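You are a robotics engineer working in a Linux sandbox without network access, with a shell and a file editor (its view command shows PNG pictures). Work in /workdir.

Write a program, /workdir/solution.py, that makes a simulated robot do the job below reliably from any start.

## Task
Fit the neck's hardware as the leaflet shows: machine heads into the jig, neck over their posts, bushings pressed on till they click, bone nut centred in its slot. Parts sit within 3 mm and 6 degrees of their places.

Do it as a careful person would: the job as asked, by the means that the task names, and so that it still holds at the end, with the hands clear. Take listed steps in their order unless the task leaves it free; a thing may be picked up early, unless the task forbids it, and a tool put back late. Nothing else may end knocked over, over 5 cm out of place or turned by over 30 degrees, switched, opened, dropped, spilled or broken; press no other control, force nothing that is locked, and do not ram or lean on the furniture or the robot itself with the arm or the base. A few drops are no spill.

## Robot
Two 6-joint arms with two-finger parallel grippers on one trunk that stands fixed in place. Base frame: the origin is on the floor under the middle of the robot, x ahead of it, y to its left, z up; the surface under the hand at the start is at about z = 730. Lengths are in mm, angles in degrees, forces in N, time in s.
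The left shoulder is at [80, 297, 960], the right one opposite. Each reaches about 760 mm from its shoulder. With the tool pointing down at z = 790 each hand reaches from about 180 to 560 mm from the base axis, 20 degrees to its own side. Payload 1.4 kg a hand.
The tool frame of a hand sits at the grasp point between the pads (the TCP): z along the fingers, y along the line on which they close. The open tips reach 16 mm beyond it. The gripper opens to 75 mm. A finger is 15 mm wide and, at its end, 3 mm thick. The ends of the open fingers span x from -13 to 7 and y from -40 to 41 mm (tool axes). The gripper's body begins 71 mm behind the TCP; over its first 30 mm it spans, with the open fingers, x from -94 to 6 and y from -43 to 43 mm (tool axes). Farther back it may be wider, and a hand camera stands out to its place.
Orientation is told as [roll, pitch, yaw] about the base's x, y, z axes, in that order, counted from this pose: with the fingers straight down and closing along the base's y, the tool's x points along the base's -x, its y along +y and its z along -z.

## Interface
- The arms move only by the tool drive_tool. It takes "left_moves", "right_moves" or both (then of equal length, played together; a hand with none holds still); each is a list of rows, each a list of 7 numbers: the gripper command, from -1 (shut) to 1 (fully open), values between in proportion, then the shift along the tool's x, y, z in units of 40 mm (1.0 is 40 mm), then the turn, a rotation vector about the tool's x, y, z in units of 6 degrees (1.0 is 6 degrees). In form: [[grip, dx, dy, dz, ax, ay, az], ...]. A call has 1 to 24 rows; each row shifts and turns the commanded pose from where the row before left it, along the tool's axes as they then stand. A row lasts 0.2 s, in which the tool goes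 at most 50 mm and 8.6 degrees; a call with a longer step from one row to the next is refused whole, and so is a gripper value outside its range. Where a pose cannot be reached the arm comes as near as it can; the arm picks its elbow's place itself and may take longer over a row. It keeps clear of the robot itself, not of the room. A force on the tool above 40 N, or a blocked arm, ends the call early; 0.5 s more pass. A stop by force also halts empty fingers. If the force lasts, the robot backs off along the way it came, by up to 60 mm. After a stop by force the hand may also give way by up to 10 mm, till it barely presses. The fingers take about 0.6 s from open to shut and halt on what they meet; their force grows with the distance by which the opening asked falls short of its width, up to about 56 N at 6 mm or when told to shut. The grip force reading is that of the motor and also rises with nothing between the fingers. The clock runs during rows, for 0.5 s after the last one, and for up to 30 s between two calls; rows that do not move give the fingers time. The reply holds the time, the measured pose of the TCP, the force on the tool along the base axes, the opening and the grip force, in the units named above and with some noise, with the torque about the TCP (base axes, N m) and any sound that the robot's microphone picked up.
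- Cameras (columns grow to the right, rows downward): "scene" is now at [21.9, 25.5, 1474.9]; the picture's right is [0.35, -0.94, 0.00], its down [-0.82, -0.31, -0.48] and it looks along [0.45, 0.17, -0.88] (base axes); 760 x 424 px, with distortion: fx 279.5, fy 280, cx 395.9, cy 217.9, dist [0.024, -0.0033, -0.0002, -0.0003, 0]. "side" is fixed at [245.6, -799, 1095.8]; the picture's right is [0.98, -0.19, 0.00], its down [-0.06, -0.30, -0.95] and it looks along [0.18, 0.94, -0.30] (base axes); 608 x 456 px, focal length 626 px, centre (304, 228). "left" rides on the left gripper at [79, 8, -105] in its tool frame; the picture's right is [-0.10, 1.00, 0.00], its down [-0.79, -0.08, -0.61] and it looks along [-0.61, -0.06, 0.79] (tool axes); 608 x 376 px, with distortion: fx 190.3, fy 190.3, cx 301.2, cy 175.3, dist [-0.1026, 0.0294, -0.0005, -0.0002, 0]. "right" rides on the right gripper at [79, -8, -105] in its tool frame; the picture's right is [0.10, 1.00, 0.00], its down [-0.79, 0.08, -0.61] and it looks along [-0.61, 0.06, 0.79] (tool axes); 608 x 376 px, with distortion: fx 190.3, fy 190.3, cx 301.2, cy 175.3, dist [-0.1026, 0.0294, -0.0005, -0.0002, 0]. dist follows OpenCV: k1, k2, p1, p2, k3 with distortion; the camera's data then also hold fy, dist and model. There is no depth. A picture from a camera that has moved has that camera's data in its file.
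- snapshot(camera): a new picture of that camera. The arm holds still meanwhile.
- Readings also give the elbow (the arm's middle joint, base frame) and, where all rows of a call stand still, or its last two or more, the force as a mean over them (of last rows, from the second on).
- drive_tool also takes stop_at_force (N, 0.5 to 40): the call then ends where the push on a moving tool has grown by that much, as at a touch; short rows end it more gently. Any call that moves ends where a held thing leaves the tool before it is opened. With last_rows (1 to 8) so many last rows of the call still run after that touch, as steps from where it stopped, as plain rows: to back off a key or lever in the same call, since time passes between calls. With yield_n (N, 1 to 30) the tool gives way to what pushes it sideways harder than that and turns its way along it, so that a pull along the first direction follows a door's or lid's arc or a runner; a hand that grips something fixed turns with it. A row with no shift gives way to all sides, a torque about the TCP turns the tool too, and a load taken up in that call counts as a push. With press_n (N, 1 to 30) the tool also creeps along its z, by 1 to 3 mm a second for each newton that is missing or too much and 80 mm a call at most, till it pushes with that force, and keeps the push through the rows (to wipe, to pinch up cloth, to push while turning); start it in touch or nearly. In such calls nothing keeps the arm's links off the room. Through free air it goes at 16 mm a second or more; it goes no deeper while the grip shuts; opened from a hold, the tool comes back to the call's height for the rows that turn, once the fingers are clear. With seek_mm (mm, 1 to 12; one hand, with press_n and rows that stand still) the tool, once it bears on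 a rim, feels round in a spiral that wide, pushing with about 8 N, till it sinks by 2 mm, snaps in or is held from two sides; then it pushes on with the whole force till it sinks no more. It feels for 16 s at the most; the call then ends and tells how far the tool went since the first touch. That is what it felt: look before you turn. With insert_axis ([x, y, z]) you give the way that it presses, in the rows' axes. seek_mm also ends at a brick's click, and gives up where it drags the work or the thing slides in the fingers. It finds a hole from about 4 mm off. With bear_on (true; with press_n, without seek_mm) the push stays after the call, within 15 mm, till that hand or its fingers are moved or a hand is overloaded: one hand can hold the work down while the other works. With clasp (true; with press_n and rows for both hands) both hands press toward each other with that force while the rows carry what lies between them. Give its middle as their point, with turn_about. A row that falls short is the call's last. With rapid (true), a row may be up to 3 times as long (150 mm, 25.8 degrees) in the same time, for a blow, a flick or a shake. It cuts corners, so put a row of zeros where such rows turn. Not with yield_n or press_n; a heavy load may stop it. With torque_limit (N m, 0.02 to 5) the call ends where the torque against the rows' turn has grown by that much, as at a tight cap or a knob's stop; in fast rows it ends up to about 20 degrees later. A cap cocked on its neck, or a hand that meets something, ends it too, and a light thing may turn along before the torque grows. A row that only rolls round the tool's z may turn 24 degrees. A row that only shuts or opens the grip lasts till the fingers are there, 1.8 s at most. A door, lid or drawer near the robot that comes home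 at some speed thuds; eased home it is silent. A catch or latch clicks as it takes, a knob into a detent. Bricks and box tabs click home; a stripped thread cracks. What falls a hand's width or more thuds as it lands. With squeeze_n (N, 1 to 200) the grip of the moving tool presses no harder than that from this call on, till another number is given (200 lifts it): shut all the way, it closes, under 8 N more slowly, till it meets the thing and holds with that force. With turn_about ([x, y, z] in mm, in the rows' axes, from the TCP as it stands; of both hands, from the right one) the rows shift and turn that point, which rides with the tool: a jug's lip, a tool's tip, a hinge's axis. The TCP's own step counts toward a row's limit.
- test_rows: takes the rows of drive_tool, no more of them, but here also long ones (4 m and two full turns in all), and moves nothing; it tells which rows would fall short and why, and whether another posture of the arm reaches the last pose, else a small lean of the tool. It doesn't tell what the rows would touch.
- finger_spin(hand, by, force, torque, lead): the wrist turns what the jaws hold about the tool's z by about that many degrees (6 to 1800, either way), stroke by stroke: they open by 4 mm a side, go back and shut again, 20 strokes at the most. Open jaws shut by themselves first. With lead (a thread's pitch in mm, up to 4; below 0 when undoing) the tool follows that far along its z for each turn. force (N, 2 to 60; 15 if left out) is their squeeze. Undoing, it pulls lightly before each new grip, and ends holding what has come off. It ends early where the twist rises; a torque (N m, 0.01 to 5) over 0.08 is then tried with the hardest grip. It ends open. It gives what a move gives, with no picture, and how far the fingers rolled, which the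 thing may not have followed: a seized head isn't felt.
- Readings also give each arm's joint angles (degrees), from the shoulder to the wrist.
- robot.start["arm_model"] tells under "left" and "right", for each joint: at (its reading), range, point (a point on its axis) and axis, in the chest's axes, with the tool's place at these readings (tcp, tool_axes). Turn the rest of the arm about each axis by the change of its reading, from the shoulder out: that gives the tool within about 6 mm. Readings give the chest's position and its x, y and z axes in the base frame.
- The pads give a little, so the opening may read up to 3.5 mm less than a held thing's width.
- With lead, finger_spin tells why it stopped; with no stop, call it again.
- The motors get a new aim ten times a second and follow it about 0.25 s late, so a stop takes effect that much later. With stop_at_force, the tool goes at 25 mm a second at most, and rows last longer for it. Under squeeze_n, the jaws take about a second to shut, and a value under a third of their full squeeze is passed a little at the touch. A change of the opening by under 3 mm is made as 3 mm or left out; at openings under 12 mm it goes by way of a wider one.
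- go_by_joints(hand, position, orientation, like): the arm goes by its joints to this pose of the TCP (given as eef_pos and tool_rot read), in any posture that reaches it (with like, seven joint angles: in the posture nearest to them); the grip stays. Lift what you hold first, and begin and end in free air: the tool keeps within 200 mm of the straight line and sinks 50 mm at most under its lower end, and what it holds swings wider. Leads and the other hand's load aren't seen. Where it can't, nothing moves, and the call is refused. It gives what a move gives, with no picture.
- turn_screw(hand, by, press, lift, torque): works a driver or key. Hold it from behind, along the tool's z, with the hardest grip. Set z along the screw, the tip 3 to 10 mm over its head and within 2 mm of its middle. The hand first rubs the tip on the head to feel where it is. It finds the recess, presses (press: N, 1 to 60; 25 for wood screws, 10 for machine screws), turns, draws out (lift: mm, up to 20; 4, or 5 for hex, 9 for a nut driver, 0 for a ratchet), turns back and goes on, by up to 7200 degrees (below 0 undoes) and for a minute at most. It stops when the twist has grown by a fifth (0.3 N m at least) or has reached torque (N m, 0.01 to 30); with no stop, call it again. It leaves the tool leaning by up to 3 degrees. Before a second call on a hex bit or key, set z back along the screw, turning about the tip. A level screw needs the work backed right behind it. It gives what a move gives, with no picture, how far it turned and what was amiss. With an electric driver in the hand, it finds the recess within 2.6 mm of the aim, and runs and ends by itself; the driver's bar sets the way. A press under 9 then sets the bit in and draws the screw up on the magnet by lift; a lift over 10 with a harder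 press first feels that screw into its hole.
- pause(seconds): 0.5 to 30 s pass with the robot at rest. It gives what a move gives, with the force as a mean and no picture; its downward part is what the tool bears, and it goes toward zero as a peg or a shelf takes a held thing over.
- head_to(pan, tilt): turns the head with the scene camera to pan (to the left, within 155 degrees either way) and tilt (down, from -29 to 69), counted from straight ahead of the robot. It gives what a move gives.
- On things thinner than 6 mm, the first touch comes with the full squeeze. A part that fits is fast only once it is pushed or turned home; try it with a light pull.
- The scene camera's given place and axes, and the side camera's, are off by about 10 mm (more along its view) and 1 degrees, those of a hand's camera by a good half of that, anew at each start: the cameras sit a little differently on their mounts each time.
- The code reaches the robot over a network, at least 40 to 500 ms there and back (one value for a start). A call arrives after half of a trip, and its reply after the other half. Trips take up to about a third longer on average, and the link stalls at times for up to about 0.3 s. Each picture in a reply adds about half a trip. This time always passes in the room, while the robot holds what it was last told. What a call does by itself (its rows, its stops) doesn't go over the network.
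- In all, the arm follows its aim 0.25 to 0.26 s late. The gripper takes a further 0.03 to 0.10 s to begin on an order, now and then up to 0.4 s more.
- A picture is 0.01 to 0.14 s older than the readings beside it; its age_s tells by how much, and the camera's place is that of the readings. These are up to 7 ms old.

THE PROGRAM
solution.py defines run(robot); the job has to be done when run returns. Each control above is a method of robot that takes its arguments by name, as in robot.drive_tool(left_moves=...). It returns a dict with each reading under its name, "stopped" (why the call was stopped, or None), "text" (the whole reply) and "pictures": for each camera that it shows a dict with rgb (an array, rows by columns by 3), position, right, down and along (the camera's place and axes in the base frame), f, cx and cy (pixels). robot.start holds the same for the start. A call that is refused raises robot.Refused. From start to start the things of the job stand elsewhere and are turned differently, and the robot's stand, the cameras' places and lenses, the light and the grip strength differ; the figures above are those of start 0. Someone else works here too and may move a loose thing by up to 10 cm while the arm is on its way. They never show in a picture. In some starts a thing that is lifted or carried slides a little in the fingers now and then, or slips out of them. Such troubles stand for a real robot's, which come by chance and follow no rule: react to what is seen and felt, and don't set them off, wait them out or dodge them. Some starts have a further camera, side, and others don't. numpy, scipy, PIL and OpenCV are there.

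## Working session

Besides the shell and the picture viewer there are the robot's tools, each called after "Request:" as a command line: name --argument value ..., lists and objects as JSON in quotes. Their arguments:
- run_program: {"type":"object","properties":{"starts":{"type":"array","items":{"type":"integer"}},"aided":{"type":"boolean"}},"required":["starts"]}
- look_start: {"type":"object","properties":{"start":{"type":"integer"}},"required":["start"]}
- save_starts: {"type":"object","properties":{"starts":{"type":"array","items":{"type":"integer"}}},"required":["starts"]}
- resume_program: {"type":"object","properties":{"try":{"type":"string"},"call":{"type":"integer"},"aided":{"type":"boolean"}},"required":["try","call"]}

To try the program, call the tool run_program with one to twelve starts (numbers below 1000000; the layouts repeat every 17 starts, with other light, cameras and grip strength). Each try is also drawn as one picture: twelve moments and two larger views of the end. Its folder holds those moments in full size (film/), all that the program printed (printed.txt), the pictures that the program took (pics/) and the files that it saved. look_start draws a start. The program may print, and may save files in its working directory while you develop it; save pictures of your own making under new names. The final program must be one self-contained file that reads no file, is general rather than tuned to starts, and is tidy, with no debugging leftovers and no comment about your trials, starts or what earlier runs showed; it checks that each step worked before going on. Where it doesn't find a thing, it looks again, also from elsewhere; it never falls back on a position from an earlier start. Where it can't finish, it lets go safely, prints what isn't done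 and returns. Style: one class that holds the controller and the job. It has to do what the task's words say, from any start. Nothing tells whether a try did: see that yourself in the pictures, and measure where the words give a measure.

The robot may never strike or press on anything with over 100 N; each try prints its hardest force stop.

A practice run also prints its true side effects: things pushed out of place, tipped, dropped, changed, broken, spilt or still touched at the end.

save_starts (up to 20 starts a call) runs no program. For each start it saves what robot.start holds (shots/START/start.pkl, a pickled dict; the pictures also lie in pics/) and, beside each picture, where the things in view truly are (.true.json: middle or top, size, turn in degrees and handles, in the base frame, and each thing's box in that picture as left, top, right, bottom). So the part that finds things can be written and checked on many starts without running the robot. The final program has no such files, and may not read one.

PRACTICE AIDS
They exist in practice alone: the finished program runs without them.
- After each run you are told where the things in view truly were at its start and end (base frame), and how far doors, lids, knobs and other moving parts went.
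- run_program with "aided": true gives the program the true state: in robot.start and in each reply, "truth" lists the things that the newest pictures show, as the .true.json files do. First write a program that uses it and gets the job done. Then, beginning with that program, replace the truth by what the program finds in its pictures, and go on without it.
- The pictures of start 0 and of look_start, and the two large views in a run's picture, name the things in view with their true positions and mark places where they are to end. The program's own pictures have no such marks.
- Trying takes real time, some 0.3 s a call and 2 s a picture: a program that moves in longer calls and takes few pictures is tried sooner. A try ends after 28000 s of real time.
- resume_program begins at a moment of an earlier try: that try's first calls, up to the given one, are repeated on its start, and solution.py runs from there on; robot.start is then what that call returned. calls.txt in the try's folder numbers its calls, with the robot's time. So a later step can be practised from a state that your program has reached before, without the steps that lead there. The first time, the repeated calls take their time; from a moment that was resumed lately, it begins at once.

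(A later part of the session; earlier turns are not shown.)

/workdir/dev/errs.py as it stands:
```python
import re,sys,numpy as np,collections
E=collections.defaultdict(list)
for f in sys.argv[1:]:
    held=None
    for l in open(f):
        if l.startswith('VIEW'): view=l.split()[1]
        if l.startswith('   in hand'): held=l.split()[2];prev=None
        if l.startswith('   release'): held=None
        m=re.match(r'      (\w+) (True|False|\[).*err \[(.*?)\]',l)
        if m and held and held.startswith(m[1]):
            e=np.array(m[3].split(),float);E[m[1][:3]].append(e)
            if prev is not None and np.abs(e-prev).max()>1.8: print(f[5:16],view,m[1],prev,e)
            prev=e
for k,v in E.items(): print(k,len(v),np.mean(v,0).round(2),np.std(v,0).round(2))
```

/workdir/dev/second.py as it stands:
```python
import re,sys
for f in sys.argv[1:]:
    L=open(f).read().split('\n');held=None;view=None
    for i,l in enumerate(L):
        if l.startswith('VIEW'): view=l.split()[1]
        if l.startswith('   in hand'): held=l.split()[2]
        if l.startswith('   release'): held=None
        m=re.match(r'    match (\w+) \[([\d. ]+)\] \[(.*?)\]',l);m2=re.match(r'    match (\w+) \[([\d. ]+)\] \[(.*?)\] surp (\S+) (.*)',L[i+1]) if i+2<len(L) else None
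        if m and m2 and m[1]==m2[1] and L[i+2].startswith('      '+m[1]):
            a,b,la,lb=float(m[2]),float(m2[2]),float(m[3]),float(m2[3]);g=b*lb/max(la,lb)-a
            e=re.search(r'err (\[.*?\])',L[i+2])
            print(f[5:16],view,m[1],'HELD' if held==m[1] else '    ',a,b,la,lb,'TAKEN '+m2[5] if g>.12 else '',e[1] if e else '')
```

Request:
run_program --starts '[19,21,22,23,25,27,28,29,31,32,33,26]' --aided true

```text
start 19: the program ran to its end; ended at 1017 s after 552 calls; force stops 0; side effects: none; picture: runs/026_start19/film.png
truly, at the start (base frame, mm): maple guitar neck middle [376.0, 147.0, 765.0], turned -90.0 degrees; treble machine head middle [470.0, 77.0, 757.0], turned -86.0 degrees; treble machine head middle [470.0, 26.0, 757.0], turned -95.0 degrees; treble machine head middle [470.0, -29.0, 757.0], turned -88.0 degrees; bass machine head middle [470.0, -80.0, 757.0], turned -86.0 degrees; bass machine head middle [476.0, -172.0, 757.0], turned -81.0 degrees; bass machine head middle [380.0, -220.0, 757.0], turned 105.0 degrees; bone string nut middle [473.0, 270.0, 752.0], turned -90.0 degrees; brass bushing middle [452.0, 212.0, 752.0], turned 90.0 degrees; brass bushing middle [452.0, 172.0, 752.0], turned 90.0 degrees; brass bushing middle [452.0, 132.0, 752.0], turned 90.0 degrees; brass bushing middle [494.0, 212.0, 752.0], turned 90.0 degrees; brass bushing middle [494.0, 172.0, 752.0], turned 90.0 degrees; brass bushing middle [494.0, 132.0, 752.0], turned 90.0 degrees; green job board middle [494.0, 150.0, 741.0], turned -90.0 degrees; headstock jig middle [590.0, 156.0, 758.0], turned -90.0 degrees
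truly, at the end (base frame, mm): maple guitar neck middle [577.0, 146.0, 777.0], turned -92.0 degrees; treble machine head middle [531.0, -95.0, 772.0], turned -91.0 degrees; treble machine head middle [530.0, -132.0, 772.0], turned -93.0 degrees; treble machine head middle [533.0, -58.0, 772.0], turned -91.0 degrees; bass machine head middle [607.0, -61.0, 772.0], turned -92.0 degrees; bass machine head middle [605.0, -97.0, 772.0], turned -91.0 degrees; bass machine head middle [604.0, -134.0, 772.0], turned -91.0 degrees; bone string nut middle [473.0, 270.0, 752.0], turned -90.0 degrees; brass bushing middle [452.0, 212.0, 752.0], turned 90.0 degrees; brass bushing middle [452.0, 172.0, 752.0], turned 90.0 degrees; brass bushing middle [452.0, 132.0, 752.0], turned 90.0 degrees; brass bushing middle [494.0, 212.0, 752.0], turned 90.0 degrees; brass bushing middle [494.0, 172.0, 752.0], turned 90.0 degrees; brass bushing middle [616.0, -49.0, 757.0], turned -26.0 degrees; headstock jig middle [577.0, 154.0, 758.0], turned -92.0 degrees; green job board middle [494.0, 150.0, 741.0], turned -90.0 degrees
gave up 'too much trouble: a bushing does not click'

start 21: the program ran to its end; ended at 1217 s after 666 calls; force stops 0; side effects: none; picture: runs/026_start21/film.png
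truly, at the start (base frame, mm): maple guitar neck middle [376.0, 147.0, 765.0], turned -90.0 degrees; treble machine head middle [470.0, 77.0, 757.0], turned -86.0 degrees; treble machine head middle [470.0, 26.0, 757.0], turned -95.0 degrees; treble machine head middle [470.0, -29.0, 757.0], turned -88.0 degrees; bass machine head middle [470.0, -80.0, 757.0], turned -86.0 degrees; bass machine head middle [393.0, -227.0, 754.0], turned 45.0 degrees; bass machine head middle [481.0, -233.0, 752.0], turned 41.0 degrees; bone string nut middle [473.0, 270.0, 752.0], turned -90.0 degrees; brass bushing middle [452.0, 212.0, 752.0], turned 90.0 degrees; brass bushing middle [452.0, 172.0, 752.0], turned 90.0 degrees; brass bushing middle [452.0, 132.0, 752.0], turned 90.0 degrees; brass bushing middle [494.0, 212.0, 752.0], turned 90.0 degrees; brass bushing middle [494.0, 172.0, 752.0], turned 90.0 degrees; brass bushing middle [494.0, 132.0, 752.0], turned 90.0 degrees; green job board middle [494.0, 150.0, 741.0], turned -90.0 degrees; headstock jig middle [590.0, 156.0, 758.0], turned -90.0 degrees
truly, at the end (base frame, mm): maple guitar neck middle [569.0, 143.0, 777.0], turned -92.0 degrees; treble machine head middle [522.0, -97.0, 772.0], turned -93.0 degrees; treble machine head middle [520.0, -135.0, 772.0], turned -92.0 degrees; treble machine head middle [523.0, -60.0, 772.0], turned -93.0 degrees; bass machine head middle [597.0, -64.0, 772.0], turned -93.0 degrees; bass machine head middle [594.0, -138.0, 772.0], turned -93.0 degrees; bass machine head middle [596.0, -101.0, 772.0], turned -93.0 degrees; bone string nut middle [564.0, -5.0, 789.0], turned -92.0 degrees; brass bushing middle [539.0, -59.0, 778.0], turned 46.0 degrees; brass bushing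 middle [538.0, -96.0, 778.0], turned 49.0 degrees; brass bushing middle [581.0, -61.0, 778.0], turned 70.0 degrees; brass bushing middle [536.0, -133.0, 778.0], turned 31.0 degrees; brass bushing middle [578.0, -135.0, 778.0], turned 29.0 degrees; brass bushing middle [580.0, -98.0, 778.0], turned 56.0 degrees; yellow power plug middle [593.0, -399.0, 736.0], turned 92.0 degrees; white power plug middle [632.0, -364.0, 736.0], turned 91.0 degrees

start 22: the program ran to its end; ended at 899 s after 491 calls; force stops 0; side effects: none; picture: runs/026_start22/film.png
truly, at the start (base frame, mm): maple guitar neck middle [326.0, 97.0, 765.0], turned -90.0 degrees; treble machine head middle [420.0, 27.0, 757.0], turned -86.0 degrees; treble machine head middle [420.0, -24.0, 757.0], turned -95.0 degrees; treble machine head middle [420.0, -79.0, 757.0], turned -88.0 degrees; bass machine head middle [420.0, -130.0, 757.0], turned -86.0 degrees; bass machine head middle [420.0, -186.0, 757.0], turned -95.0 degrees; bass machine head middle [416.0, -267.0, 757.0], turned 98.0 degrees; bone string nut middle [423.0, 220.0, 752.0], turned -90.0 degrees; brass bushing middle [402.0, 162.0, 752.0], turned 90.0 degrees; brass bushing middle [402.0, 122.0, 752.0], turned 90.0 degrees; brass bushing middle [402.0, 82.0, 752.0], turned 90.0 degrees; brass bushing middle [444.0, 162.0, 752.0], turned 90.0 degrees; brass bushing middle [444.0, 122.0, 752.0], turned 90.0 degrees; brass bushing middle [444.0, 82.0, 752.0], turned 90.0 degrees; green job board middle [444.0, 100.0, 741.0], turned -90.0 degrees; headstock jig middle [540.0, 106.0, 758.0], turned -90.0 degrees
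truly, at the end (base frame, mm): maple guitar neck middle [541.0, 97.0, 777.0], turned -90.0 degrees; treble machine head middle [504.0, -146.0, 772.0], turned -89.0 degrees; treble machine head middle [503.0, -183.0, 772.0], turned -90.0 degrees; treble machine head middle [504.0, -108.0, 772.0], turned -90.0 degrees; bass machine head middle [578.0, -146.0, 772.0], turned -90.0 degrees; bass machine head middle [578.0, -109.0, 772.0], turned -90.0 degrees; bass machine head middle [577.0, -183.0, 772.0], turned -90.0 degrees; bone string nut middle [541.0, -51.0, 789.0], turned -90.0 degrees; brass bushing middle [520.0, -106.0, 778.0], turned 52.0 degrees; brass bushing middle [519.0, -180.0, 778.0], turned 60.0 degrees; brass bushing middle [562.0, -143.0, 778.0], turned 60.0 degrees; brass bushing middle [520.0, -143.0, 778.0], turned 39.0 degrees; brass bushing middle [562.0, -106.0, 778.0], turned 76.0 degrees; brass bushing middle [561.0, -180.0, 778.0], turned 61.0 degrees; yellow power plug middle [543.0, -449.0, 736.0], turned 92.0 degrees; white power plug middle [582.0, -414.0, 736.0], turned 91.0 degrees

start 23: the program ran to its end; ended at 1052 s after 484 calls; force stops 0; side effects: none; picture: runs/026_start23/film.png
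truly, at the start (base frame, mm): maple guitar neck middle [326.0, 97.0, 765.0], turned -90.0 degrees; treble machine head middle [420.0, 27.0, 757.0], turned -86.0 degrees; treble machine head middle [420.0, -24.0, 757.0], turned -95.0 degrees; treble machine head middle [420.0, -79.0, 757.0], turned -88.0 degrees; bass machine head middle [420.0, -130.0, 757.0], turned -86.0 degrees; bass machine head middle [420.0, -186.0, 757.0], turned -95.0 degrees; bass machine head middle [373.0, -286.0, 753.0], turned 171.0 degrees; bone string nut middle [423.0, 220.0, 752.0], turned -90.0 degrees; brass bushing middle [402.0, 162.0, 752.0], turned 90.0 degrees; brass bushing middle [402.0, 122.0, 752.0], turned 90.0 degrees; brass bushing middle [402.0, 82.0, 752.0], turned 90.0 degrees; brass bushing middle [444.0, 162.0, 752.0], turned 90.0 degrees; brass bushing middle [444.0, 122.0, 752.0], turned 90.0 degrees; brass bushing middle [444.0, 82.0, 752.0], turned 90.0 degrees; green job board middle [444.0, 100.0, 741.0], turned -90.0 degrees; headstock jig middle [540.0, 106.0, 758.0], turned -90.0 degrees
truly, at the end (base frame, mm): maple guitar neck middle [539.0, 98.0, 777.0], turned -90.0 degrees; treble machine head middle [504.0, -145.0, 772.0], turned -90.0 degrees; treble machine head middle [504.0, -182.0, 772.0], turned -89.0 degrees; treble machine head middle [503.0, -108.0, 772.0], turned -89.0 degrees; bass machine head middle [577.0, -108.0, 772.0], turned -90.0 degrees; bass machine head middle [577.0, -145.0, 772.0], turned -90.0 degrees; bass machine head middle [578.0, -182.0, 772.0], turned -90.0 degrees; bone string nut middle [541.0, -50.0, 789.0], turned -90.0 degrees; brass bushing middle [519.0, -105.0, 778.0], turned 58.0 degrees; brass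 bushing middle [519.0, -142.0, 778.0], turned 50.0 degrees; brass bushing middle [561.0, -105.0, 778.0], turned 60.0 degrees; brass bushing middle [519.0, -179.0, 778.0], turned 55.0 degrees; brass bushing middle [561.0, -142.0, 778.0], turned 60.0 degrees; brass bushing middle [561.0, -179.0, 778.0], turned 61.0 degrees; yellow power plug middle [543.0, -449.0, 736.0], turned 92.0 degrees; white power plug middle [582.0, -414.0, 736.0], turned 91.0 degrees

start 25: the program ran to its end; ended at 1210 s after 614 calls; force stops 0; side effects: none; picture: runs/026_start25/film.png
truly, at the start (base frame, mm): maple guitar neck middle [426.0, 247.0, 765.0], turned -90.0 degrees; treble machine head middle [507.0, 181.0, 757.0], turned 125.0 degrees; treble machine head middle [520.0, 126.0, 757.0], turned -95.0 degrees; treble machine head middle [547.0, 58.0, 757.0], turned -134.0 degrees; bass machine head middle [435.0, -141.0, 752.0], turned -145.0 degrees; bass machine head middle [505.0, -41.0, 757.0], turned -29.0 degrees; bass machine head middle [502.0, -115.0, 757.0], turned -134.0 degrees; bone string nut middle [523.0, 370.0, 752.0], turned -90.0 degrees; brass bushing middle [502.0, 312.0, 752.0], turned 90.0 degrees; brass bushing middle [502.0, 272.0, 752.0], turned 90.0 degrees; brass bushing middle [502.0, 232.0, 752.0], turned 90.0 degrees; brass bushing middle [544.0, 312.0, 752.0], turned 90.0 degrees; brass bushing middle [544.0, 272.0, 752.0], turned 90.0 degrees; brass bushing middle [544.0, 232.0, 752.0], turned 90.0 degrees; green job board middle [544.0, 250.0, 741.0], turned -90.0 degrees; headstock jig middle [640.0, 256.0, 758.0], turned -90.0 degrees
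truly, at the end (base frame, mm): maple guitar neck middle [615.0, 247.0, 777.0], turned -94.0 degrees; treble machine head middle [559.0, -29.0, 772.0], turned -93.0 degrees; treble machine head middle [564.0, 45.0, 772.0], turned -93.0 degrees; treble machine head middle [562.0, 8.0, 772.0], turned -94.0 degrees; bass machine head middle [635.0, 3.0, 772.0], turned -93.0 degrees; bass machine head middle [633.0, -34.0, 772.0], turned -93.0 degrees; bass machine head middle [638.0, 39.0, 772.0], turned -94.0 degrees; bone string nut middle [523.0, 370.0, 752.0], turned -90.0 degrees; brass bushing middle [502.0, 312.0, 752.0], turned 90.0 degrees; brass bushing middle [502.0, 272.0, 752.0], turned 90.0 degrees; brass bushing middle [502.0, 232.0, 752.0], turned 90.0 degrees; brass bushing middle [544.0, 312.0, 752.0], turned 90.0 degrees; brass bushing middle [544.0, 272.0, 752.0], turned 90.0 degrees; brass bushing middle [648.0, 34.0, 768.0], turned 78.0 degrees; headstock jig middle [615.0, 255.0, 758.0], turned -94.0 degrees; green job board middle [544.0, 250.0, 741.0], turned -90.0 degrees
gave up 'too much trouble: a bushing does not click'

start 27: the program ran to its end; ended at 1070 s after 513 calls; force stops 0; side effects: none; picture: runs/026_start27/film.png
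truly, at the start (base frame, mm): maple guitar neck middle [326.0, 147.0, 765.0], turned -90.0 degrees; treble machine head middle [420.0, 77.0, 757.0], turned -86.0 degrees; treble machine head middle [420.0, 26.0, 757.0], turned -95.0 degrees; treble machine head middle [420.0, -29.0, 757.0], turned -88.0 degrees; bass machine head middle [420.0, -80.0, 757.0], turned -86.0 degrees; bass machine head middle [420.0, -136.0, 757.0], turned -95.0 degrees; bass machine head middle [377.0, -218.0, 757.0], turned 83.0 degrees; bone string nut middle [423.0, 270.0, 752.0], turned -90.0 degrees; brass bushing middle [402.0, 212.0, 752.0], turned 90.0 degrees; brass bushing middle [402.0, 172.0, 752.0], turned 90.0 degrees; brass bushing middle [402.0, 132.0, 752.0], turned 90.0 degrees; brass bushing middle [444.0, 212.0, 752.0], turned 90.0 degrees; brass bushing middle [444.0, 172.0, 752.0], turned 90.0 degrees; brass bushing middle [444.0, 132.0, 752.0], turned 90.0 degrees; green job board middle [444.0, 150.0, 741.0], turned -90.0 degrees; headstock jig middle [540.0, 156.0, 758.0], turned -90.0 degrees
truly, at the end (base frame, mm): maple guitar neck middle [540.0, 147.0, 777.0], turned -90.0 degrees; treble machine head middle [504.0, -95.0, 772.0], turned -90.0 degrees; treble machine head middle [504.0, -132.0, 772.0], turned -90.0 degrees; treble machine head middle [503.0, -58.0, 772.0], turned -90.0 degrees; bass machine head middle [578.0, -58.0, 772.0], turned -90.0 degrees; bass machine head middle [578.0, -95.0, 772.0], turned -89.0 degrees; bass machine head middle [578.0, -132.0, 772.0], turned -90.0 degrees; bone string nut middle [540.0, -1.0, 789.0], turned -90.0 degrees; brass bushing middle [520.0, -93.0, 778.0], turned 51.0 degrees; brass bushing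 middle [520.0, -130.0, 778.0], turned 41.0 degrees; brass bushing middle [561.0, -56.0, 778.0], turned 77.0 degrees; brass bushing middle [519.0, -56.0, 778.0], turned 50.0 degrees; brass bushing middle [562.0, -130.0, 778.0], turned 36.0 degrees; brass bushing middle [562.0, -93.0, 778.0], turned 59.0 degrees; yellow power plug middle [543.0, -399.0, 736.0], turned 92.0 degrees; white power plug middle [582.0, -364.0, 736.0], turned 91.0 degrees

start 28: the program ran to its end; ended at 991 s after 541 calls; force stops 0; side effects: none; picture: runs/026_start28/film.png
truly, at the start (base frame, mm): maple guitar neck middle [326.0, 97.0, 765.0], turned -90.0 degrees; treble machine head middle [435.0, 45.0, 757.0], turned 80.0 degrees; treble machine head middle [420.0, -24.0, 757.0], turned -95.0 degrees; treble machine head middle [408.0, -75.0, 757.0], turned 86.0 degrees; bass machine head middle [420.0, -130.0, 757.0], turned -86.0 degrees; bass machine head middle [420.0, -186.0, 757.0], turned -95.0 degrees; bass machine head middle [336.0, -268.0, 757.0], turned 104.0 degrees; bone string nut middle [423.0, 220.0, 752.0], turned -90.0 degrees; brass bushing middle [402.0, 162.0, 752.0], turned 90.0 degrees; brass bushing middle [402.0, 122.0, 752.0], turned 90.0 degrees; brass bushing middle [402.0, 82.0, 752.0], turned 90.0 degrees; brass bushing middle [444.0, 162.0, 752.0], turned 90.0 degrees; brass bushing middle [444.0, 122.0, 752.0], turned 90.0 degrees; brass bushing middle [444.0, 82.0, 752.0], turned 90.0 degrees; green job board middle [444.0, 100.0, 741.0], turned -90.0 degrees; headstock jig middle [540.0, 106.0, 758.0], turned -90.0 degrees
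truly, at the end (base frame, mm): maple guitar neck middle [541.0, 97.0, 777.0], turned -90.0 degrees; treble machine head middle [504.0, -145.0, 772.0], turned -90.0 degrees; treble machine head middle [504.0, -108.0, 772.0], turned -90.0 degrees; treble machine head middle [504.0, -182.0, 772.0], turned -90.0 degrees; bass machine head middle [578.0, -108.0, 772.0], turned -90.0 degrees; bass machine head middle [578.0, -145.0, 772.0], turned -91.0 degrees; bass machine head middle [578.0, -182.0, 772.0], turned -90.0 degrees; bone string nut middle [542.0, -50.0, 789.0], turned -90.0 degrees; brass bushing middle [520.0, -106.0, 778.0], turned 60.0 degrees; brass bushing middle [520.0, -143.0, 778.0], turned 60.0 degrees; brass bushing middle [562.0, -143.0, 778.0], turned 60.0 degrees; brass bushing middle [520.0, -180.0, 778.0], turned 56.0 degrees; brass bushing middle [562.0, -180.0, 778.0], turned 61.0 degrees; brass bushing middle [562.0, -106.0, 778.0], turned 61.0 degrees; yellow power plug middle [543.0, -449.0, 736.0], turned 92.0 degrees; white power plug middle [582.0, -414.0, 736.0], turned 91.0 degrees

start 29: the program ran to its end; ended at 1326 s after 682 calls; force stops 1, the hardest at 40 N; side effects: none; picture: runs/026_start29/film.png
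truly, at the start (base frame, mm): maple guitar neck middle [276.0, 247.0, 765.0], turned -90.0 degrees; treble machine head middle [370.0, 177.0, 757.0], turned -86.0 degrees; treble machine head middle [370.0, 126.0, 757.0], turned -95.0 degrees; treble machine head middle [401.0, 35.0, 757.0], turned -144.0 degrees; bass machine head middle [388.0, -39.0, 757.0], turned -123.0 degrees; bass machine head middle [381.0, -141.0, 752.0], turned -176.0 degrees; bass machine head middle [285.0, -96.0, 757.0], turned -90.0 degrees; bone string nut middle [373.0, 370.0, 752.0], turned -90.0 degrees; brass bushing middle [352.0, 312.0, 752.0], turned 90.0 degrees; brass bushing middle [352.0, 272.0, 752.0], turned 90.0 degrees; brass bushing middle [352.0, 232.0, 752.0], turned 90.0 degrees; brass bushing middle [394.0, 312.0, 752.0], turned 90.0 degrees; brass bushing middle [394.0, 272.0, 752.0], turned 90.0 degrees; brass bushing middle [394.0, 232.0, 752.0], turned 90.0 degrees; green job board middle [394.0, 250.0, 741.0], turned -90.0 degrees; headstock jig middle [490.0, 256.0, 758.0], turned -90.0 degrees
truly, at the end (base frame, mm): maple guitar neck middle [490.0, 246.0, 777.0], turned -90.0 degrees; treble machine head middle [454.0, -33.0, 772.0], turned -90.0 degrees; treble machine head middle [454.0, 41.0, 772.0], turned -90.0 degrees; treble machine head middle [454.0, 4.0, 772.0], turned -90.0 degrees; bass machine head middle [528.0, 4.0, 772.0], turned -90.0 degrees; bass machine head middle [527.0, -32.0, 772.0], turned -89.0 degrees; bass machine head middle [527.0, 41.0, 772.0], turned -90.0 degrees; bone string nut middle [373.0, 370.0, 752.0], turned -90.0 degrees; brass bushing middle [352.0, 312.0, 752.0], turned 90.0 degrees; brass bushing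 middle [352.0, 272.0, 752.0], turned 90.0 degrees; brass bushing middle [511.0, 43.0, 778.0], turned 97.0 degrees; brass bushing middle [394.0, 312.0, 752.0], turned 90.0 degrees; brass bushing middle [498.0, -21.0, 785.0], turned 37.0 degrees; brass bushing middle [511.0, 6.0, 778.0], turned 82.0 degrees; white power plug middle [532.0, -264.0, 736.0], turned 91.0 degrees; green job board middle [394.0, 250.0, 741.0], turned -90.0 degrees
gave up 'too much trouble: a bushing does not click'

start 31: the program ran to its end; ended at 1559 s after 816 calls; force stops 0; side effects: none; picture: runs/026_start31/film.png
truly, at the start (base frame, mm): maple guitar neck middle [376.0, 97.0, 765.0], turned -90.0 degrees; treble machine head middle [470.0, 27.0, 757.0], turned -86.0 degrees; treble machine head middle [470.0, -24.0, 757.0], turned -95.0 degrees; treble machine head middle [470.0, -79.0, 757.0], turned -88.0 degrees; bass machine head middle [470.0, -130.0, 757.0], turned -86.0 degrees; bass machine head middle [474.0, -226.0, 757.0], turned -95.0 degrees; bass machine head middle [382.0, -285.0, 753.0], turned 150.0 degrees; bone string nut middle [473.0, 220.0, 752.0], turned -90.0 degrees; brass bushing middle [452.0, 162.0, 752.0], turned 90.0 degrees; brass bushing middle [452.0, 122.0, 752.0], turned 90.0 degrees; brass bushing middle [452.0, 82.0, 752.0], turned 90.0 degrees; brass bushing middle [494.0, 162.0, 752.0], turned 90.0 degrees; brass bushing middle [494.0, 122.0, 752.0], turned 90.0 degrees; brass bushing middle [494.0, 82.0, 752.0], turned 90.0 degrees; green job board middle [494.0, 100.0, 741.0], turned -90.0 degrees; headstock jig middle [590.0, 106.0, 758.0], turned -90.0 degrees
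truly, at the end (base frame, mm): maple guitar neck middle [591.0, 98.0, 777.0], turned -90.0 degrees; treble machine head middle [554.0, -145.0, 772.0], turned -90.0 degrees; treble machine head middle [554.0, -182.0, 772.0], turned -90.0 degrees; treble machine head middle [554.0, -108.0, 772.0], turned -90.0 degrees; bass machine head middle [628.0, -108.0, 772.0], turned -90.0 degrees; bass machine head middle [628.0, -145.0, 772.0], turned -90.0 degrees; bass machine head middle [628.0, -182.0, 772.0], turned -90.0 degrees; bone string nut middle [592.0, -50.0, 789.0], turned -90.0 degrees; brass bushing middle [570.0, -179.0, 778.0], turned 37.0 degrees; brass bushing middle [570.0, -105.0, 778.0], turned 59.0 degrees; brass bushing middle [612.0, -142.0, 778.0], turned 60.0 degrees; brass bushing middle [570.0, -142.0, 778.0], turned 38.0 degrees; brass bushing middle [612.0, -105.0, 778.0], turned 60.0 degrees; brass bushing middle [612.0, -179.0, 778.0], turned 59.0 degrees; yellow power plug middle [593.0, -449.0, 736.0], turned 92.0 degrees; white power plug middle [632.0, -414.0, 736.0], turned 91.0 degrees
truly, parts that move: mailer right front ear turns from 90 (shut) to 0 (open) degrees: -0 at the start, -0 to -0 on the way, -0 at the end

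start 32: the program ran to its end; ended at 1344 s after 677 calls; force stops 0; side effects: none; picture: runs/026_start32/film.png
truly, at the start (base frame, mm): maple guitar neck middle [426.0, 247.0, 765.0], turned -90.0 degrees; treble machine head middle [520.0, 177.0, 757.0], turned -86.0 degrees; treble machine head middle [520.0, 126.0, 757.0], turned -95.0 degrees; treble machine head middle [520.0, 71.0, 757.0], turned -88.0 degrees; bass machine head middle [520.0, 20.0, 757.0], turned -86.0 degrees; bass machine head middle [537.0, -75.0, 757.0], turned -84.0 degrees; bass machine head middle [440.0, -115.0, 757.0], turned -131.0 degrees; bone string nut middle [523.0, 370.0, 752.0], turned -90.0 degrees; brass bushing middle [502.0, 312.0, 752.0], turned 90.0 degrees; brass bushing middle [502.0, 272.0, 752.0], turned 90.0 degrees; brass bushing middle [502.0, 232.0, 752.0], turned 90.0 degrees; brass bushing middle [544.0, 312.0, 752.0], turned 90.0 degrees; brass bushing middle [544.0, 272.0, 752.0], turned 90.0 degrees; brass bushing middle [544.0, 232.0, 752.0], turned 90.0 degrees; green job board middle [544.0, 250.0, 741.0], turned -90.0 degrees; headstock jig middle [640.0, 256.0, 758.0], turned -90.0 degrees
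truly, at the end (base frame, mm): maple guitar neck middle [617.0, 247.0, 777.0], turned -94.0 degrees; treble machine head middle [563.0, 46.0, 772.0], turned -94.0 degrees; treble machine head middle [561.0, 9.0, 772.0], turned -94.0 degrees; treble machine head middle [558.0, -28.0, 772.0], turned -95.0 degrees; bass machine head middle [632.0, -33.0, 772.0], turned -94.0 degrees; bass machine head middle [637.0, 40.0, 772.0], turned -94.0 degrees; bass machine head middle [634.0, 3.0, 772.0], turned -94.0 degrees; bone string nut middle [606.0, 100.0, 789.0], turned -94.0 degrees; brass bushing middle [574.0, -27.0, 778.0], turned 44.0 degrees; brass bushing middle [619.0, 7.0, 778.0], turned 75.0 degrees; brass bushing middle [577.0, 10.0, 778.0], turned 85.0 degrees; brass bushing middle [580.0, 47.0, 778.0], turned 73.0 degrees; brass bushing middle [622.0, 43.0, 778.0], turned 76.0 degrees; brass bushing middle [616.0, -30.0, 778.0], turned 57.0 degrees; green job board middle [544.0, 250.0, 741.0], turned -90.0 degrees; headstock jig middle [615.0, 256.0, 758.0], turned -94.0 degrees
truly, parts that move: mailer left front ear turns from 90 (shut) to 0 (open) degrees: -0 at the start, -0 to -0 on the way, -0 at the end; mailer right front ear turns from 90 (shut) to 0 (open) degrees: -0 at the start, -0 to -0 on the way, -0 at the end

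start 33: the program ran to its end; ended at 1114 s after 512 calls; force stops 0; side effects: none; picture: runs/026_start33/film.png
truly, at the start (base frame, mm): maple guitar neck middle [376.0, 47.0, 765.0], turned -90.0 degrees; treble machine head middle [470.0, -23.0, 757.0], turned -86.0 degrees; treble machine head middle [470.0, -74.0, 757.0], turned -95.0 degrees; treble machine head middle [458.0, -272.0, 757.0], turned -97.0 degrees; bass machine head middle [470.0, -180.0, 757.0], turned -86.0 degrees; bass machine head middle [366.0, -321.0, 757.0], turned 134.0 degrees; bass machine head middle [467.0, -329.0, 752.0], turned 3.0 degrees; bone string nut middle [473.0, 170.0, 752.0], turned -90.0 degrees; brass bushing middle [452.0, 112.0, 752.0], turned 90.0 degrees; brass bushing middle [452.0, 72.0, 752.0], turned 90.0 degrees; brass bushing middle [452.0, 32.0, 752.0], turned 90.0 degrees; brass bushing middle [494.0, 112.0, 752.0], turned 90.0 degrees; brass bushing middle [494.0, 72.0, 752.0], turned 90.0 degrees; brass bushing middle [494.0, 32.0, 752.0], turned 90.0 degrees; green job board middle [494.0, 50.0, 741.0], turned -90.0 degrees; headstock jig middle [590.0, 56.0, 758.0], turned -90.0 degrees
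truly, at the end (base frame, mm): maple guitar neck middle [590.0, 48.0, 777.0], turned -90.0 degrees; treble machine head middle [554.0, -158.0, 772.0], turned -89.0 degrees; treble machine head middle [554.0, -195.0, 772.0], turned -90.0 degrees; treble machine head middle [554.0, -232.0, 772.0], turned -90.0 degrees; bass machine head middle [628.0, -158.0, 772.0], turned -91.0 degrees; bass machine head middle [628.0, -232.0, 772.0], turned -90.0 degrees; bass machine head middle [628.0, -195.0, 772.0], turned -91.0 degrees; bone string nut middle [591.0, -100.0, 789.0], turned -90.0 degrees; brass bushing middle [570.0, -193.0, 778.0], turned 60.0 degrees; brass bushing middle [570.0, -230.0, 778.0], turned 57.0 degrees; brass bushing middle [612.0, -192.0, 778.0], turned 61.0 degrees; brass bushing middle [570.0, -156.0, 778.0], turned 61.0 degrees; brass bushing middle [612.0, -155.0, 778.0], turned 61.0 degrees; brass bushing middle [612.0, -229.0, 778.0], turned 62.0 degrees; yellow power plug middle [593.0, -499.0, 736.0], turned 92.0 degrees; white power plug middle [632.0, -464.0, 736.0], turned 91.0 degrees

start 26: the program ran to its end; ended at 1094 s after 577 calls; force stops 0; side effects: none; picture: runs/026_start26/film.png
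truly, at the start (base frame, mm): maple guitar neck middle [276.0, 97.0, 765.0], turned -90.0 degrees; treble machine head middle [370.0, 27.0, 757.0], turned -86.0 degrees; treble machine head middle [370.0, -24.0, 757.0], turned -95.0 degrees; treble machine head middle [370.0, -79.0, 757.0], turned -88.0 degrees; bass machine head middle [375.0, -135.0, 757.0], turned 138.0 degrees; bass machine head middle [280.0, -285.0, 753.0], turned 172.0 degrees; bass machine head middle [357.0, -235.0, 757.0], turned -74.0 degrees; bone string nut middle [373.0, 220.0, 752.0], turned -90.0 degrees; brass bushing middle [352.0, 162.0, 752.0], turned 90.0 degrees; brass bushing middle [352.0, 122.0, 752.0], turned 90.0 degrees; brass bushing middle [352.0, 82.0, 752.0], turned 90.0 degrees; brass bushing middle [394.0, 162.0, 752.0], turned 90.0 degrees; brass bushing middle [394.0, 122.0, 752.0], turned 90.0 degrees; brass bushing middle [394.0, 82.0, 752.0], turned 90.0 degrees; green job board middle [394.0, 100.0, 741.0], turned -90.0 degrees; headstock jig middle [490.0, 106.0, 758.0], turned -90.0 degrees
truly, at the end (base frame, mm): maple guitar neck middle [490.0, 97.0, 777.0], turned -90.0 degrees; treble machine head middle [454.0, -145.0, 772.0], turned -90.0 degrees; treble machine head middle [454.0, -182.0, 772.0], turned -90.0 degrees; treble machine head middle [454.0, -108.0, 772.0], turned -90.0 degrees; bass machine head middle [528.0, -182.0, 772.0], turned -90.0 degrees; bass machine head middle [528.0, -145.0, 772.0], turned -90.0 degrees; bass machine head middle [528.0, -108.0, 772.0], turned -90.0 degrees; bone string nut middle [492.0, -51.0, 789.0], turned -90.0 degrees; brass bushing middle [470.0, -180.0, 778.0], turned 38.0 degrees; brass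 bushing middle [470.0, -106.0, 778.0], turned 51.0 degrees; brass bushing middle [512.0, -180.0, 778.0], turned 59.0 degrees; brass bushing middle [470.0, -143.0, 778.0], turned 37.0 degrees; brass bushing middle [512.0, -143.0, 778.0], turned 61.0 degrees; brass bushing middle [512.0, -106.0, 778.0], turned 59.0 degrees; yellow power plug middle [493.0, -449.0, 736.0], turned 92.0 degrees; white power plug middle [532.0, -414.0, 736.0], turned 91.0 degrees
```

```bash
cd /workdir; for d in runs/026_*; do echo "=== $d"; grep -E "TROUBLE|SETDOWN|SEARCH \[|CRASH|!!" $d/log.txt | grep -v "heard: snap" | cut -c1-150; done; python dev/second.py runs/026_*/log.txt | cut -c1-140 | grep TAKEN; python dev/errs.py runs/026_*/log.txt
```

```text
=== runs/026_start19
   !! stopped in row 6 (right hand): the arm was blocked (hand on something outside); the commanded pose is now the measured one ['stopped in row 6 (r
   !! stopped in row 6 (right hand): the arm was blocked (hand on something outside); the commanded pose is now the measured one ['stopped in row 6 (r
   !! stopped in row 6 (right hand): the arm was blocked (hand on something outside); the commanded pose is now the measured one ['stopped in row 6 (r
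TROUBLE a bushing does not click call 344 view 83
   !! stopped in row 7 (right hand): the arm was blocked (hand on something outside); the commanded pose is now the measured one ['stopped in row 7 (r
   !! stopped in row 6 (right hand): the arm was blocked (hand on something outside); the commanded pose is now the measured one ['stopped in row 6 (r
   !! stopped in row 6 (right hand): the arm was blocked (hand on something outside); the commanded pose is now the measured one ['stopped in row 6 (r
   !! stopped in row 6 (right hand): the arm was blocked (hand on something outside); the commanded pose is now the measured one ['stopped in row 6 (r
TROUBLE a bushing does not click call 392 view 89
   !! stopped in row 7 (right hand): the arm was blocked (hand on something outside); the commanded pose is now the measured one ['stopped in row 7 (r
   !! stopped in row 6 (right hand): the arm was blocked (hand on something outside); the commanded pose is now the measured one ['stopped in row 6 (r
   !! stopped in row 6 (right hand): the arm was blocked (hand on something outside); the commanded pose is now the measured one ['stopped in row 6 (r
   !! stopped in row 6 (right hand): the arm was blocked (hand on something outside); the commanded pose is now the measured one ['stopped in row 6 (r
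TROUBLE a bushing does not click call 431 view 95
   !! stopped in row 7 (right hand): the arm was blocked (hand on something outside); the commanded pose is now the measured one ['stopped in row 7 (r
   !! stopped in row 6 (right hand): the arm was blocked (hand on something outside); the commanded pose is now the measured one ['stopped in row 6 (r
   !! stopped in row 6 (right hand): the arm was blocked (hand on something outside); the commanded pose is now the measured one ['stopped in row 6 (r
   !! stopped in row 6 (right hand): the arm was blocked (hand on something outside); the commanded pose is now the measured one ['stopped in row 6 (r
TROUBLE a bushing does not click call 469 view 101
   !! stopped in row 7 (right hand): the arm was blocked (hand on something outside); the commanded pose is now the measured one ['stopped in row 7 (r
   !! stopped in row 6 (right hand): the arm was blocked (hand on something outside); the commanded pose is now the measured one ['stopped in row 6 (r
   !! stopped in row 6 (right hand): the arm was blocked (hand on something outside); the commanded pose is now the measured one ['stopped in row 6 (r
   !! stopped in row 6 (right hand): the arm was blocked (hand on something outside); the commanded pose is now the measured one ['stopped in row 6 (r
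TROUBLE a bushing does not click call 507 view 107
   !! stopped in row 7 (right hand): the arm was blocked (hand on something outside); the commanded pose is now the measured one ['stopped in row 7 (r
   !! stopped in row 6 (right hand): the arm was blocked (hand on something outside); the commanded pose is now the measured one ['stopped in row 6 (r
   !! stopped in row 6 (right hand): the arm was blocked (hand on something outside); the commanded pose is now the measured one ['stopped in row 6 (r
   !! stopped in row 6 (right hand): the arm was blocked (hand on something outside); the commanded pose is now the measured one ['stopped in row 6 (r
TROUBLE a bushing does not click call 552 view 113
    if s.troubles>=globals().get('MAXTROUBLE',99): raise KeyError('too much trouble: %s'%e)
=== runs/026_start21
TROUBLE the fingers do not get round a bushing call 383 view 98
=== runs/026_start22
=== runs/026_start23
=== runs/026_start25
   !! stopped in row 9 (left hand): the held thing left the tool; the commanded pose is now the measured one ['stopped in row 9 (left hand): the held 
TROUBLE the left arm was stopped: None call 181 view 40
SEARCH [ -48.46 -352.78   18.86]
   !! stopped in row 6 (left hand): the arm was blocked (hand on something outside); the commanded pose is now the measured one ['stopped in row 6 (le
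   !! stopped in row 6 (left hand): the arm was blocked (hand on something outside); the commanded pose is now the measured one ['stopped in row 6 (le
   !! stopped in row 6 (left hand): the arm was blocked (hand on something outside); the commanded pose is now the measured one ['stopped in row 6 (le
   !! stopped in row 6 (left hand): the arm was blocked (hand on something outside); the commanded pose is now the measured one ['stopped in row 6 (le
TROUBLE a bushing does not click call 430 view 94
   !! stopped in row 6 (left hand): the arm was blocked (hand on something outside); the commanded pose is now the measured one ['stopped in row 6 (le
   !! stopped in row 6 (left hand): the arm was blocked (hand on something outside); the commanded pose is now the measured one ['stopped in row 6 (le
   !! stopped in row 6 (left hand): the arm was blocked (hand on something outside); the commanded pose is now the measured one ['stopped in row 6 (le
   !! stopped in row 6 (left hand): the arm was blocked (hand on something outside); the commanded pose is now the measured one ['stopped in row 6 (le
TROUBLE a bushing does not click call 477 view 100
   !! stopped in row 6 (left hand): the arm was blocked (hand on something outside); the commanded pose is now the measured one ['stopped in row 6 (le
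   !! stopped in row 6 (left hand): the arm was blocked (hand on something outside); the commanded pose is now the measured one ['stopped in row 6 (le
   !! stopped in row 6 (left hand): the arm was blocked (hand on something outside); the commanded pose is now the measured one ['stopped in row 6 (le
   !! stopped in row 6 (left hand): the arm was blocked (hand on something outside); the commanded pose is now the measured one ['stopped in row 6 (le
TROUBLE a bushing does not click call 525 view 106
   !! stopped in row 6 (left hand): the arm was blocked (hand on something outside); the commanded pose is now the measured one ['stopped in row 6 (le
   !! stopped in row 6 (left hand): the arm was blocked (hand on something outside); the commanded pose is now the measured one ['stopped in row 6 (le
   !! stopped in row 6 (left hand): the arm was blocked (hand on something outside); the commanded pose is now the measured one ['stopped in row 6 (le
   !! stopped in row 6 (left hand): the arm was blocked (hand on something outside); the commanded pose is now the measured one ['stopped in row 6 (le
TROUBLE a bushing does not click call 573 view 112
   !! stopped in row 7 (left hand): the arm was blocked (hand on something outside); the commanded pose is now the measured one ['stopped in row 7 (le
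   !! stopped in row 6 (left hand): the arm was blocked (hand on something outside); the commanded pose is now the measured one ['stopped in row 6 (le
   !! stopped in row 6 (left hand): the arm was blocked (hand on something outside); the commanded pose is now the measured one ['stopped in row 6 (le
   !! stopped in row 6 (left hand): the arm was blocked (hand on something outside); the commanded pose is now the measured one ['stopped in row 6 (le
TROUBLE a bushing does not click call 614 view 118
    if s.troubles>=globals().get('MAXTROUBLE',99): raise KeyError('too much trouble: %s'%e)
=== runs/026_start26
   !! stopped in row 8 (right hand): the held thing left the tool; the commanded pose is now the measured one ['stopped in row 8 (right hand): the hel
TROUBLE the right arm was stopped: None call 142 view 37
SEARCH [ -49.44 -336.76   21.54]
TROUBLE a machine head is not where it was call 213 view 55
SEARCH [  -7.12 -225.26   -0.  ]
=== runs/026_start27
=== runs/026_start28
TROUBLE a machine head is not where it was call 63 view 17
SEARCH [  -8.36 -123.25    0.01]
=== runs/026_start29
   !! stopped in row 24 (left hand): the force on the tool passed its limit at 40 N (the readings are from after the stop); the commanded pose is now 
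TROUBLE a bushing is not in the fingers as it should be call 366 view 84
SETDOWN bush17
   !! stopped in row 7 (right hand): the arm was blocked (hand on something outside); the commanded pose is now the measured one ['stopped in row 7 (r
   !! stopped in row 6 (right hand): the arm was blocked (hand on something outside); the commanded pose is now the measured one ['stopped in row 6 (r
   !! stopped in row 6 (right hand): the arm was blocked (hand on something outside); the commanded pose is now the measured one ['stopped in row 6 (r
TROUBLE a bushing does not click call 510 view 112
   !! stopped in row 6 (right hand): the arm was blocked (hand on something outside); the commanded pose is now the measured one ['stopped in row 6 (r
   !! stopped in row 7 (right hand): the arm was blocked (hand on something outside); the commanded pose is now the measured one ['stopped in row 7 (r
TROUBLE a bushing does not click call 554 view 118
   !! stopped in row 7 (right hand): the arm was blocked (hand on something outside); the commanded pose is now the measured one ['stopped in row 7 (r
   !! stopped in row 7 (right hand): the arm was blocked (hand on something outside); the commanded pose is now the measured one ['stopped in row 7 (r
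TROUBLE a bushing does not click call 599 view 124
   !! stopped in row 7 (right hand): the arm was blocked (hand on something outside); the commanded pose is now the measured one ['stopped in row 7 (r
   !! stopped in row 7 (right hand): the arm was blocked (hand on something outside); the commanded pose is now the measured one ['stopped in row 7 (r
TROUBLE a bushing does not click call 638 view 130
   !! stopped in row 7 (right hand): the arm was blocked (hand on something outside); the commanded pose is now the measured one ['stopped in row 7 (r
   !! stopped in row 6 (right hand): the arm was blocked (hand on something outside); the commanded pose is now the measured one ['stopped in row 6 (r
TROUBLE a bushing does not click call 682 view 136
    if s.troubles>=globals().get('MAXTROUBLE',99): raise KeyError('too much trouble: %s'%e)
=== runs/026_start31
TROUBLE a bushing is not to be found call 67 view 18
TROUBLE a bushing is not to be found call 128 view 34
TROUBLE a bushing is not to be found call 192 view 50
TROUBLE a bushing is not to be found call 256 view 66
=== runs/026_start32
TROUBLE a bushing is not in the fingers as it should be call 416 view 99
SETDOWN bush16
TROUBLE a bushing is not in the fingers as it should be call 471 view 111
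SETDOWN bush15
=== runs/026_start33
026_start21 48 bass14 HELD 0.56 1.0 129.0 135.0 TAKEN [  0.96  -2.16  -2.41 -11.31  -3.39   2.86] [ 0.2 -0.  -1.5]
026_start21 51 bass14 HELD 0.04 0.95 86.0 98.0 TAKEN [-6.13 -1.84 -3.31 -2.93 11.06 -0.35] [-0.8 -1.3  1. ]
026_start21 52 bass14 HELD 0.1 0.78 68.0 62.0 TAKEN [-0.93 -0.21 -3.23 -0.2   1.17  2.8 ] [-1.8 -0.4  0.6]
026_start23 107 bush16 HELD 0.0 0.9 29.0 38.0 TAKEN [-1.28 -2.09 -3.43  2.55  0.59  0.45] [ 0.5  0.3 -0.5]
026_start28 17 treb13      0.0 0.35 163.0 144.0 TAKEN [ 15.51 -40.32   0.01   0.    -0.     9.38] [ 39.5 -31.5   0.5]
026_start29 13 treb14 HELD 0.3 0.98 177.0 201.0 TAKEN [-4.55  2.82 -8.    7.43 12.62 -4.31] [-0.2  1.7  1.4]
026_start29 21 treb14      0.01 0.91 106.0 144.0 TAKEN [-11.63   6.12  12.99   3.49   7.8   -6.37] [ 0.1 -0.8  0.1]
026_start29 29 treb13 HELD 0.42 0.83 136.0 142.0 TAKEN [-0.48  0.38 -0.21  0.57  0.49 -4.95] [-0.5  0.5  1.1]
026_start29 84 bush17 HELD 0.38 0.61 39.0 36.0 TAKEN [  8.75  -3.68  -6.3   -7.35 -14.77   1.67] [-1.2  0.8  1.2]
026_start29 85 bush17 HELD 0.54 0.68 40.0 41.0 TAKEN [ 1.43 -0.71 -0.84 -0.82 -2.82  0.56] [-0.  -0.5  0.1]
026_start29 104 bush15 HELD 0.37 0.59 35.0 35.0 TAKEN [ 1.26 -0.16 -1.68  0.27  4.36  0.23] [-0.8  0.4  0.7]
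026_start29 104 bush15 HELD 0.37 0.71 35.0 33.0 TAKEN [ 5.96 -0.79 -4.51  0.55  0.65  0.74] [ 3.  -4.4 -3.7]
026_start32 112 bush15 HELD 0.16 0.4 34.0 34.0 TAKEN [ 0.93  0.48  1.03  2.56 -3.3  -0.1 ] [-0.2  0.6 -0.3]
026_start32 112 bush15 HELD 0.16 0.3 34.0 37.0 TAKEN [ 3.21  1.32 10.87  1.79 -8.54 -2.91] [-0.2  0.6 -0.3]
026_start21 48 bass14 [1.3 2.2 1.5] [ 0.2 -0.  -1.5]
026_start22 56 neck [-0.4  1.8  1. ] [ 0.4 -0.2  0.3]
026_start23 55 neck [0.7 1.5 0.2] [ 0.5 -0.5  0.7]
026_start29 20 treb14 [1.8 0.2 2.3] [-0.1  0.2  1.4]
026_start29 25 treb14 [-0.7  0.9  0.6] [ 1.   4.7 -1.9]
026_start29 104 bush15 [-0.8  0.4  0.7] [ 3.  -4.4 -3.7]
026_start29 105 bush15 [ 3.  -4.4 -3.7] [ 5.  -6.3 -4.5]
026_start33 64 neck [0.6 1.3 0.1] [0.3 1.4 2.1]
tre 127 [-0.22  0.18  0.2 ] [0.47 0.63 0.68]
bas 149 [-0.26  0.15  0.27] [0.8  0.49 0.6 ]
nec 96 [0.3  0.18 0.26] [0.4  0.6  0.51]
bus 245 [ 0.33 -0.03 -0.08] [0.73 0.82 0.64]
```

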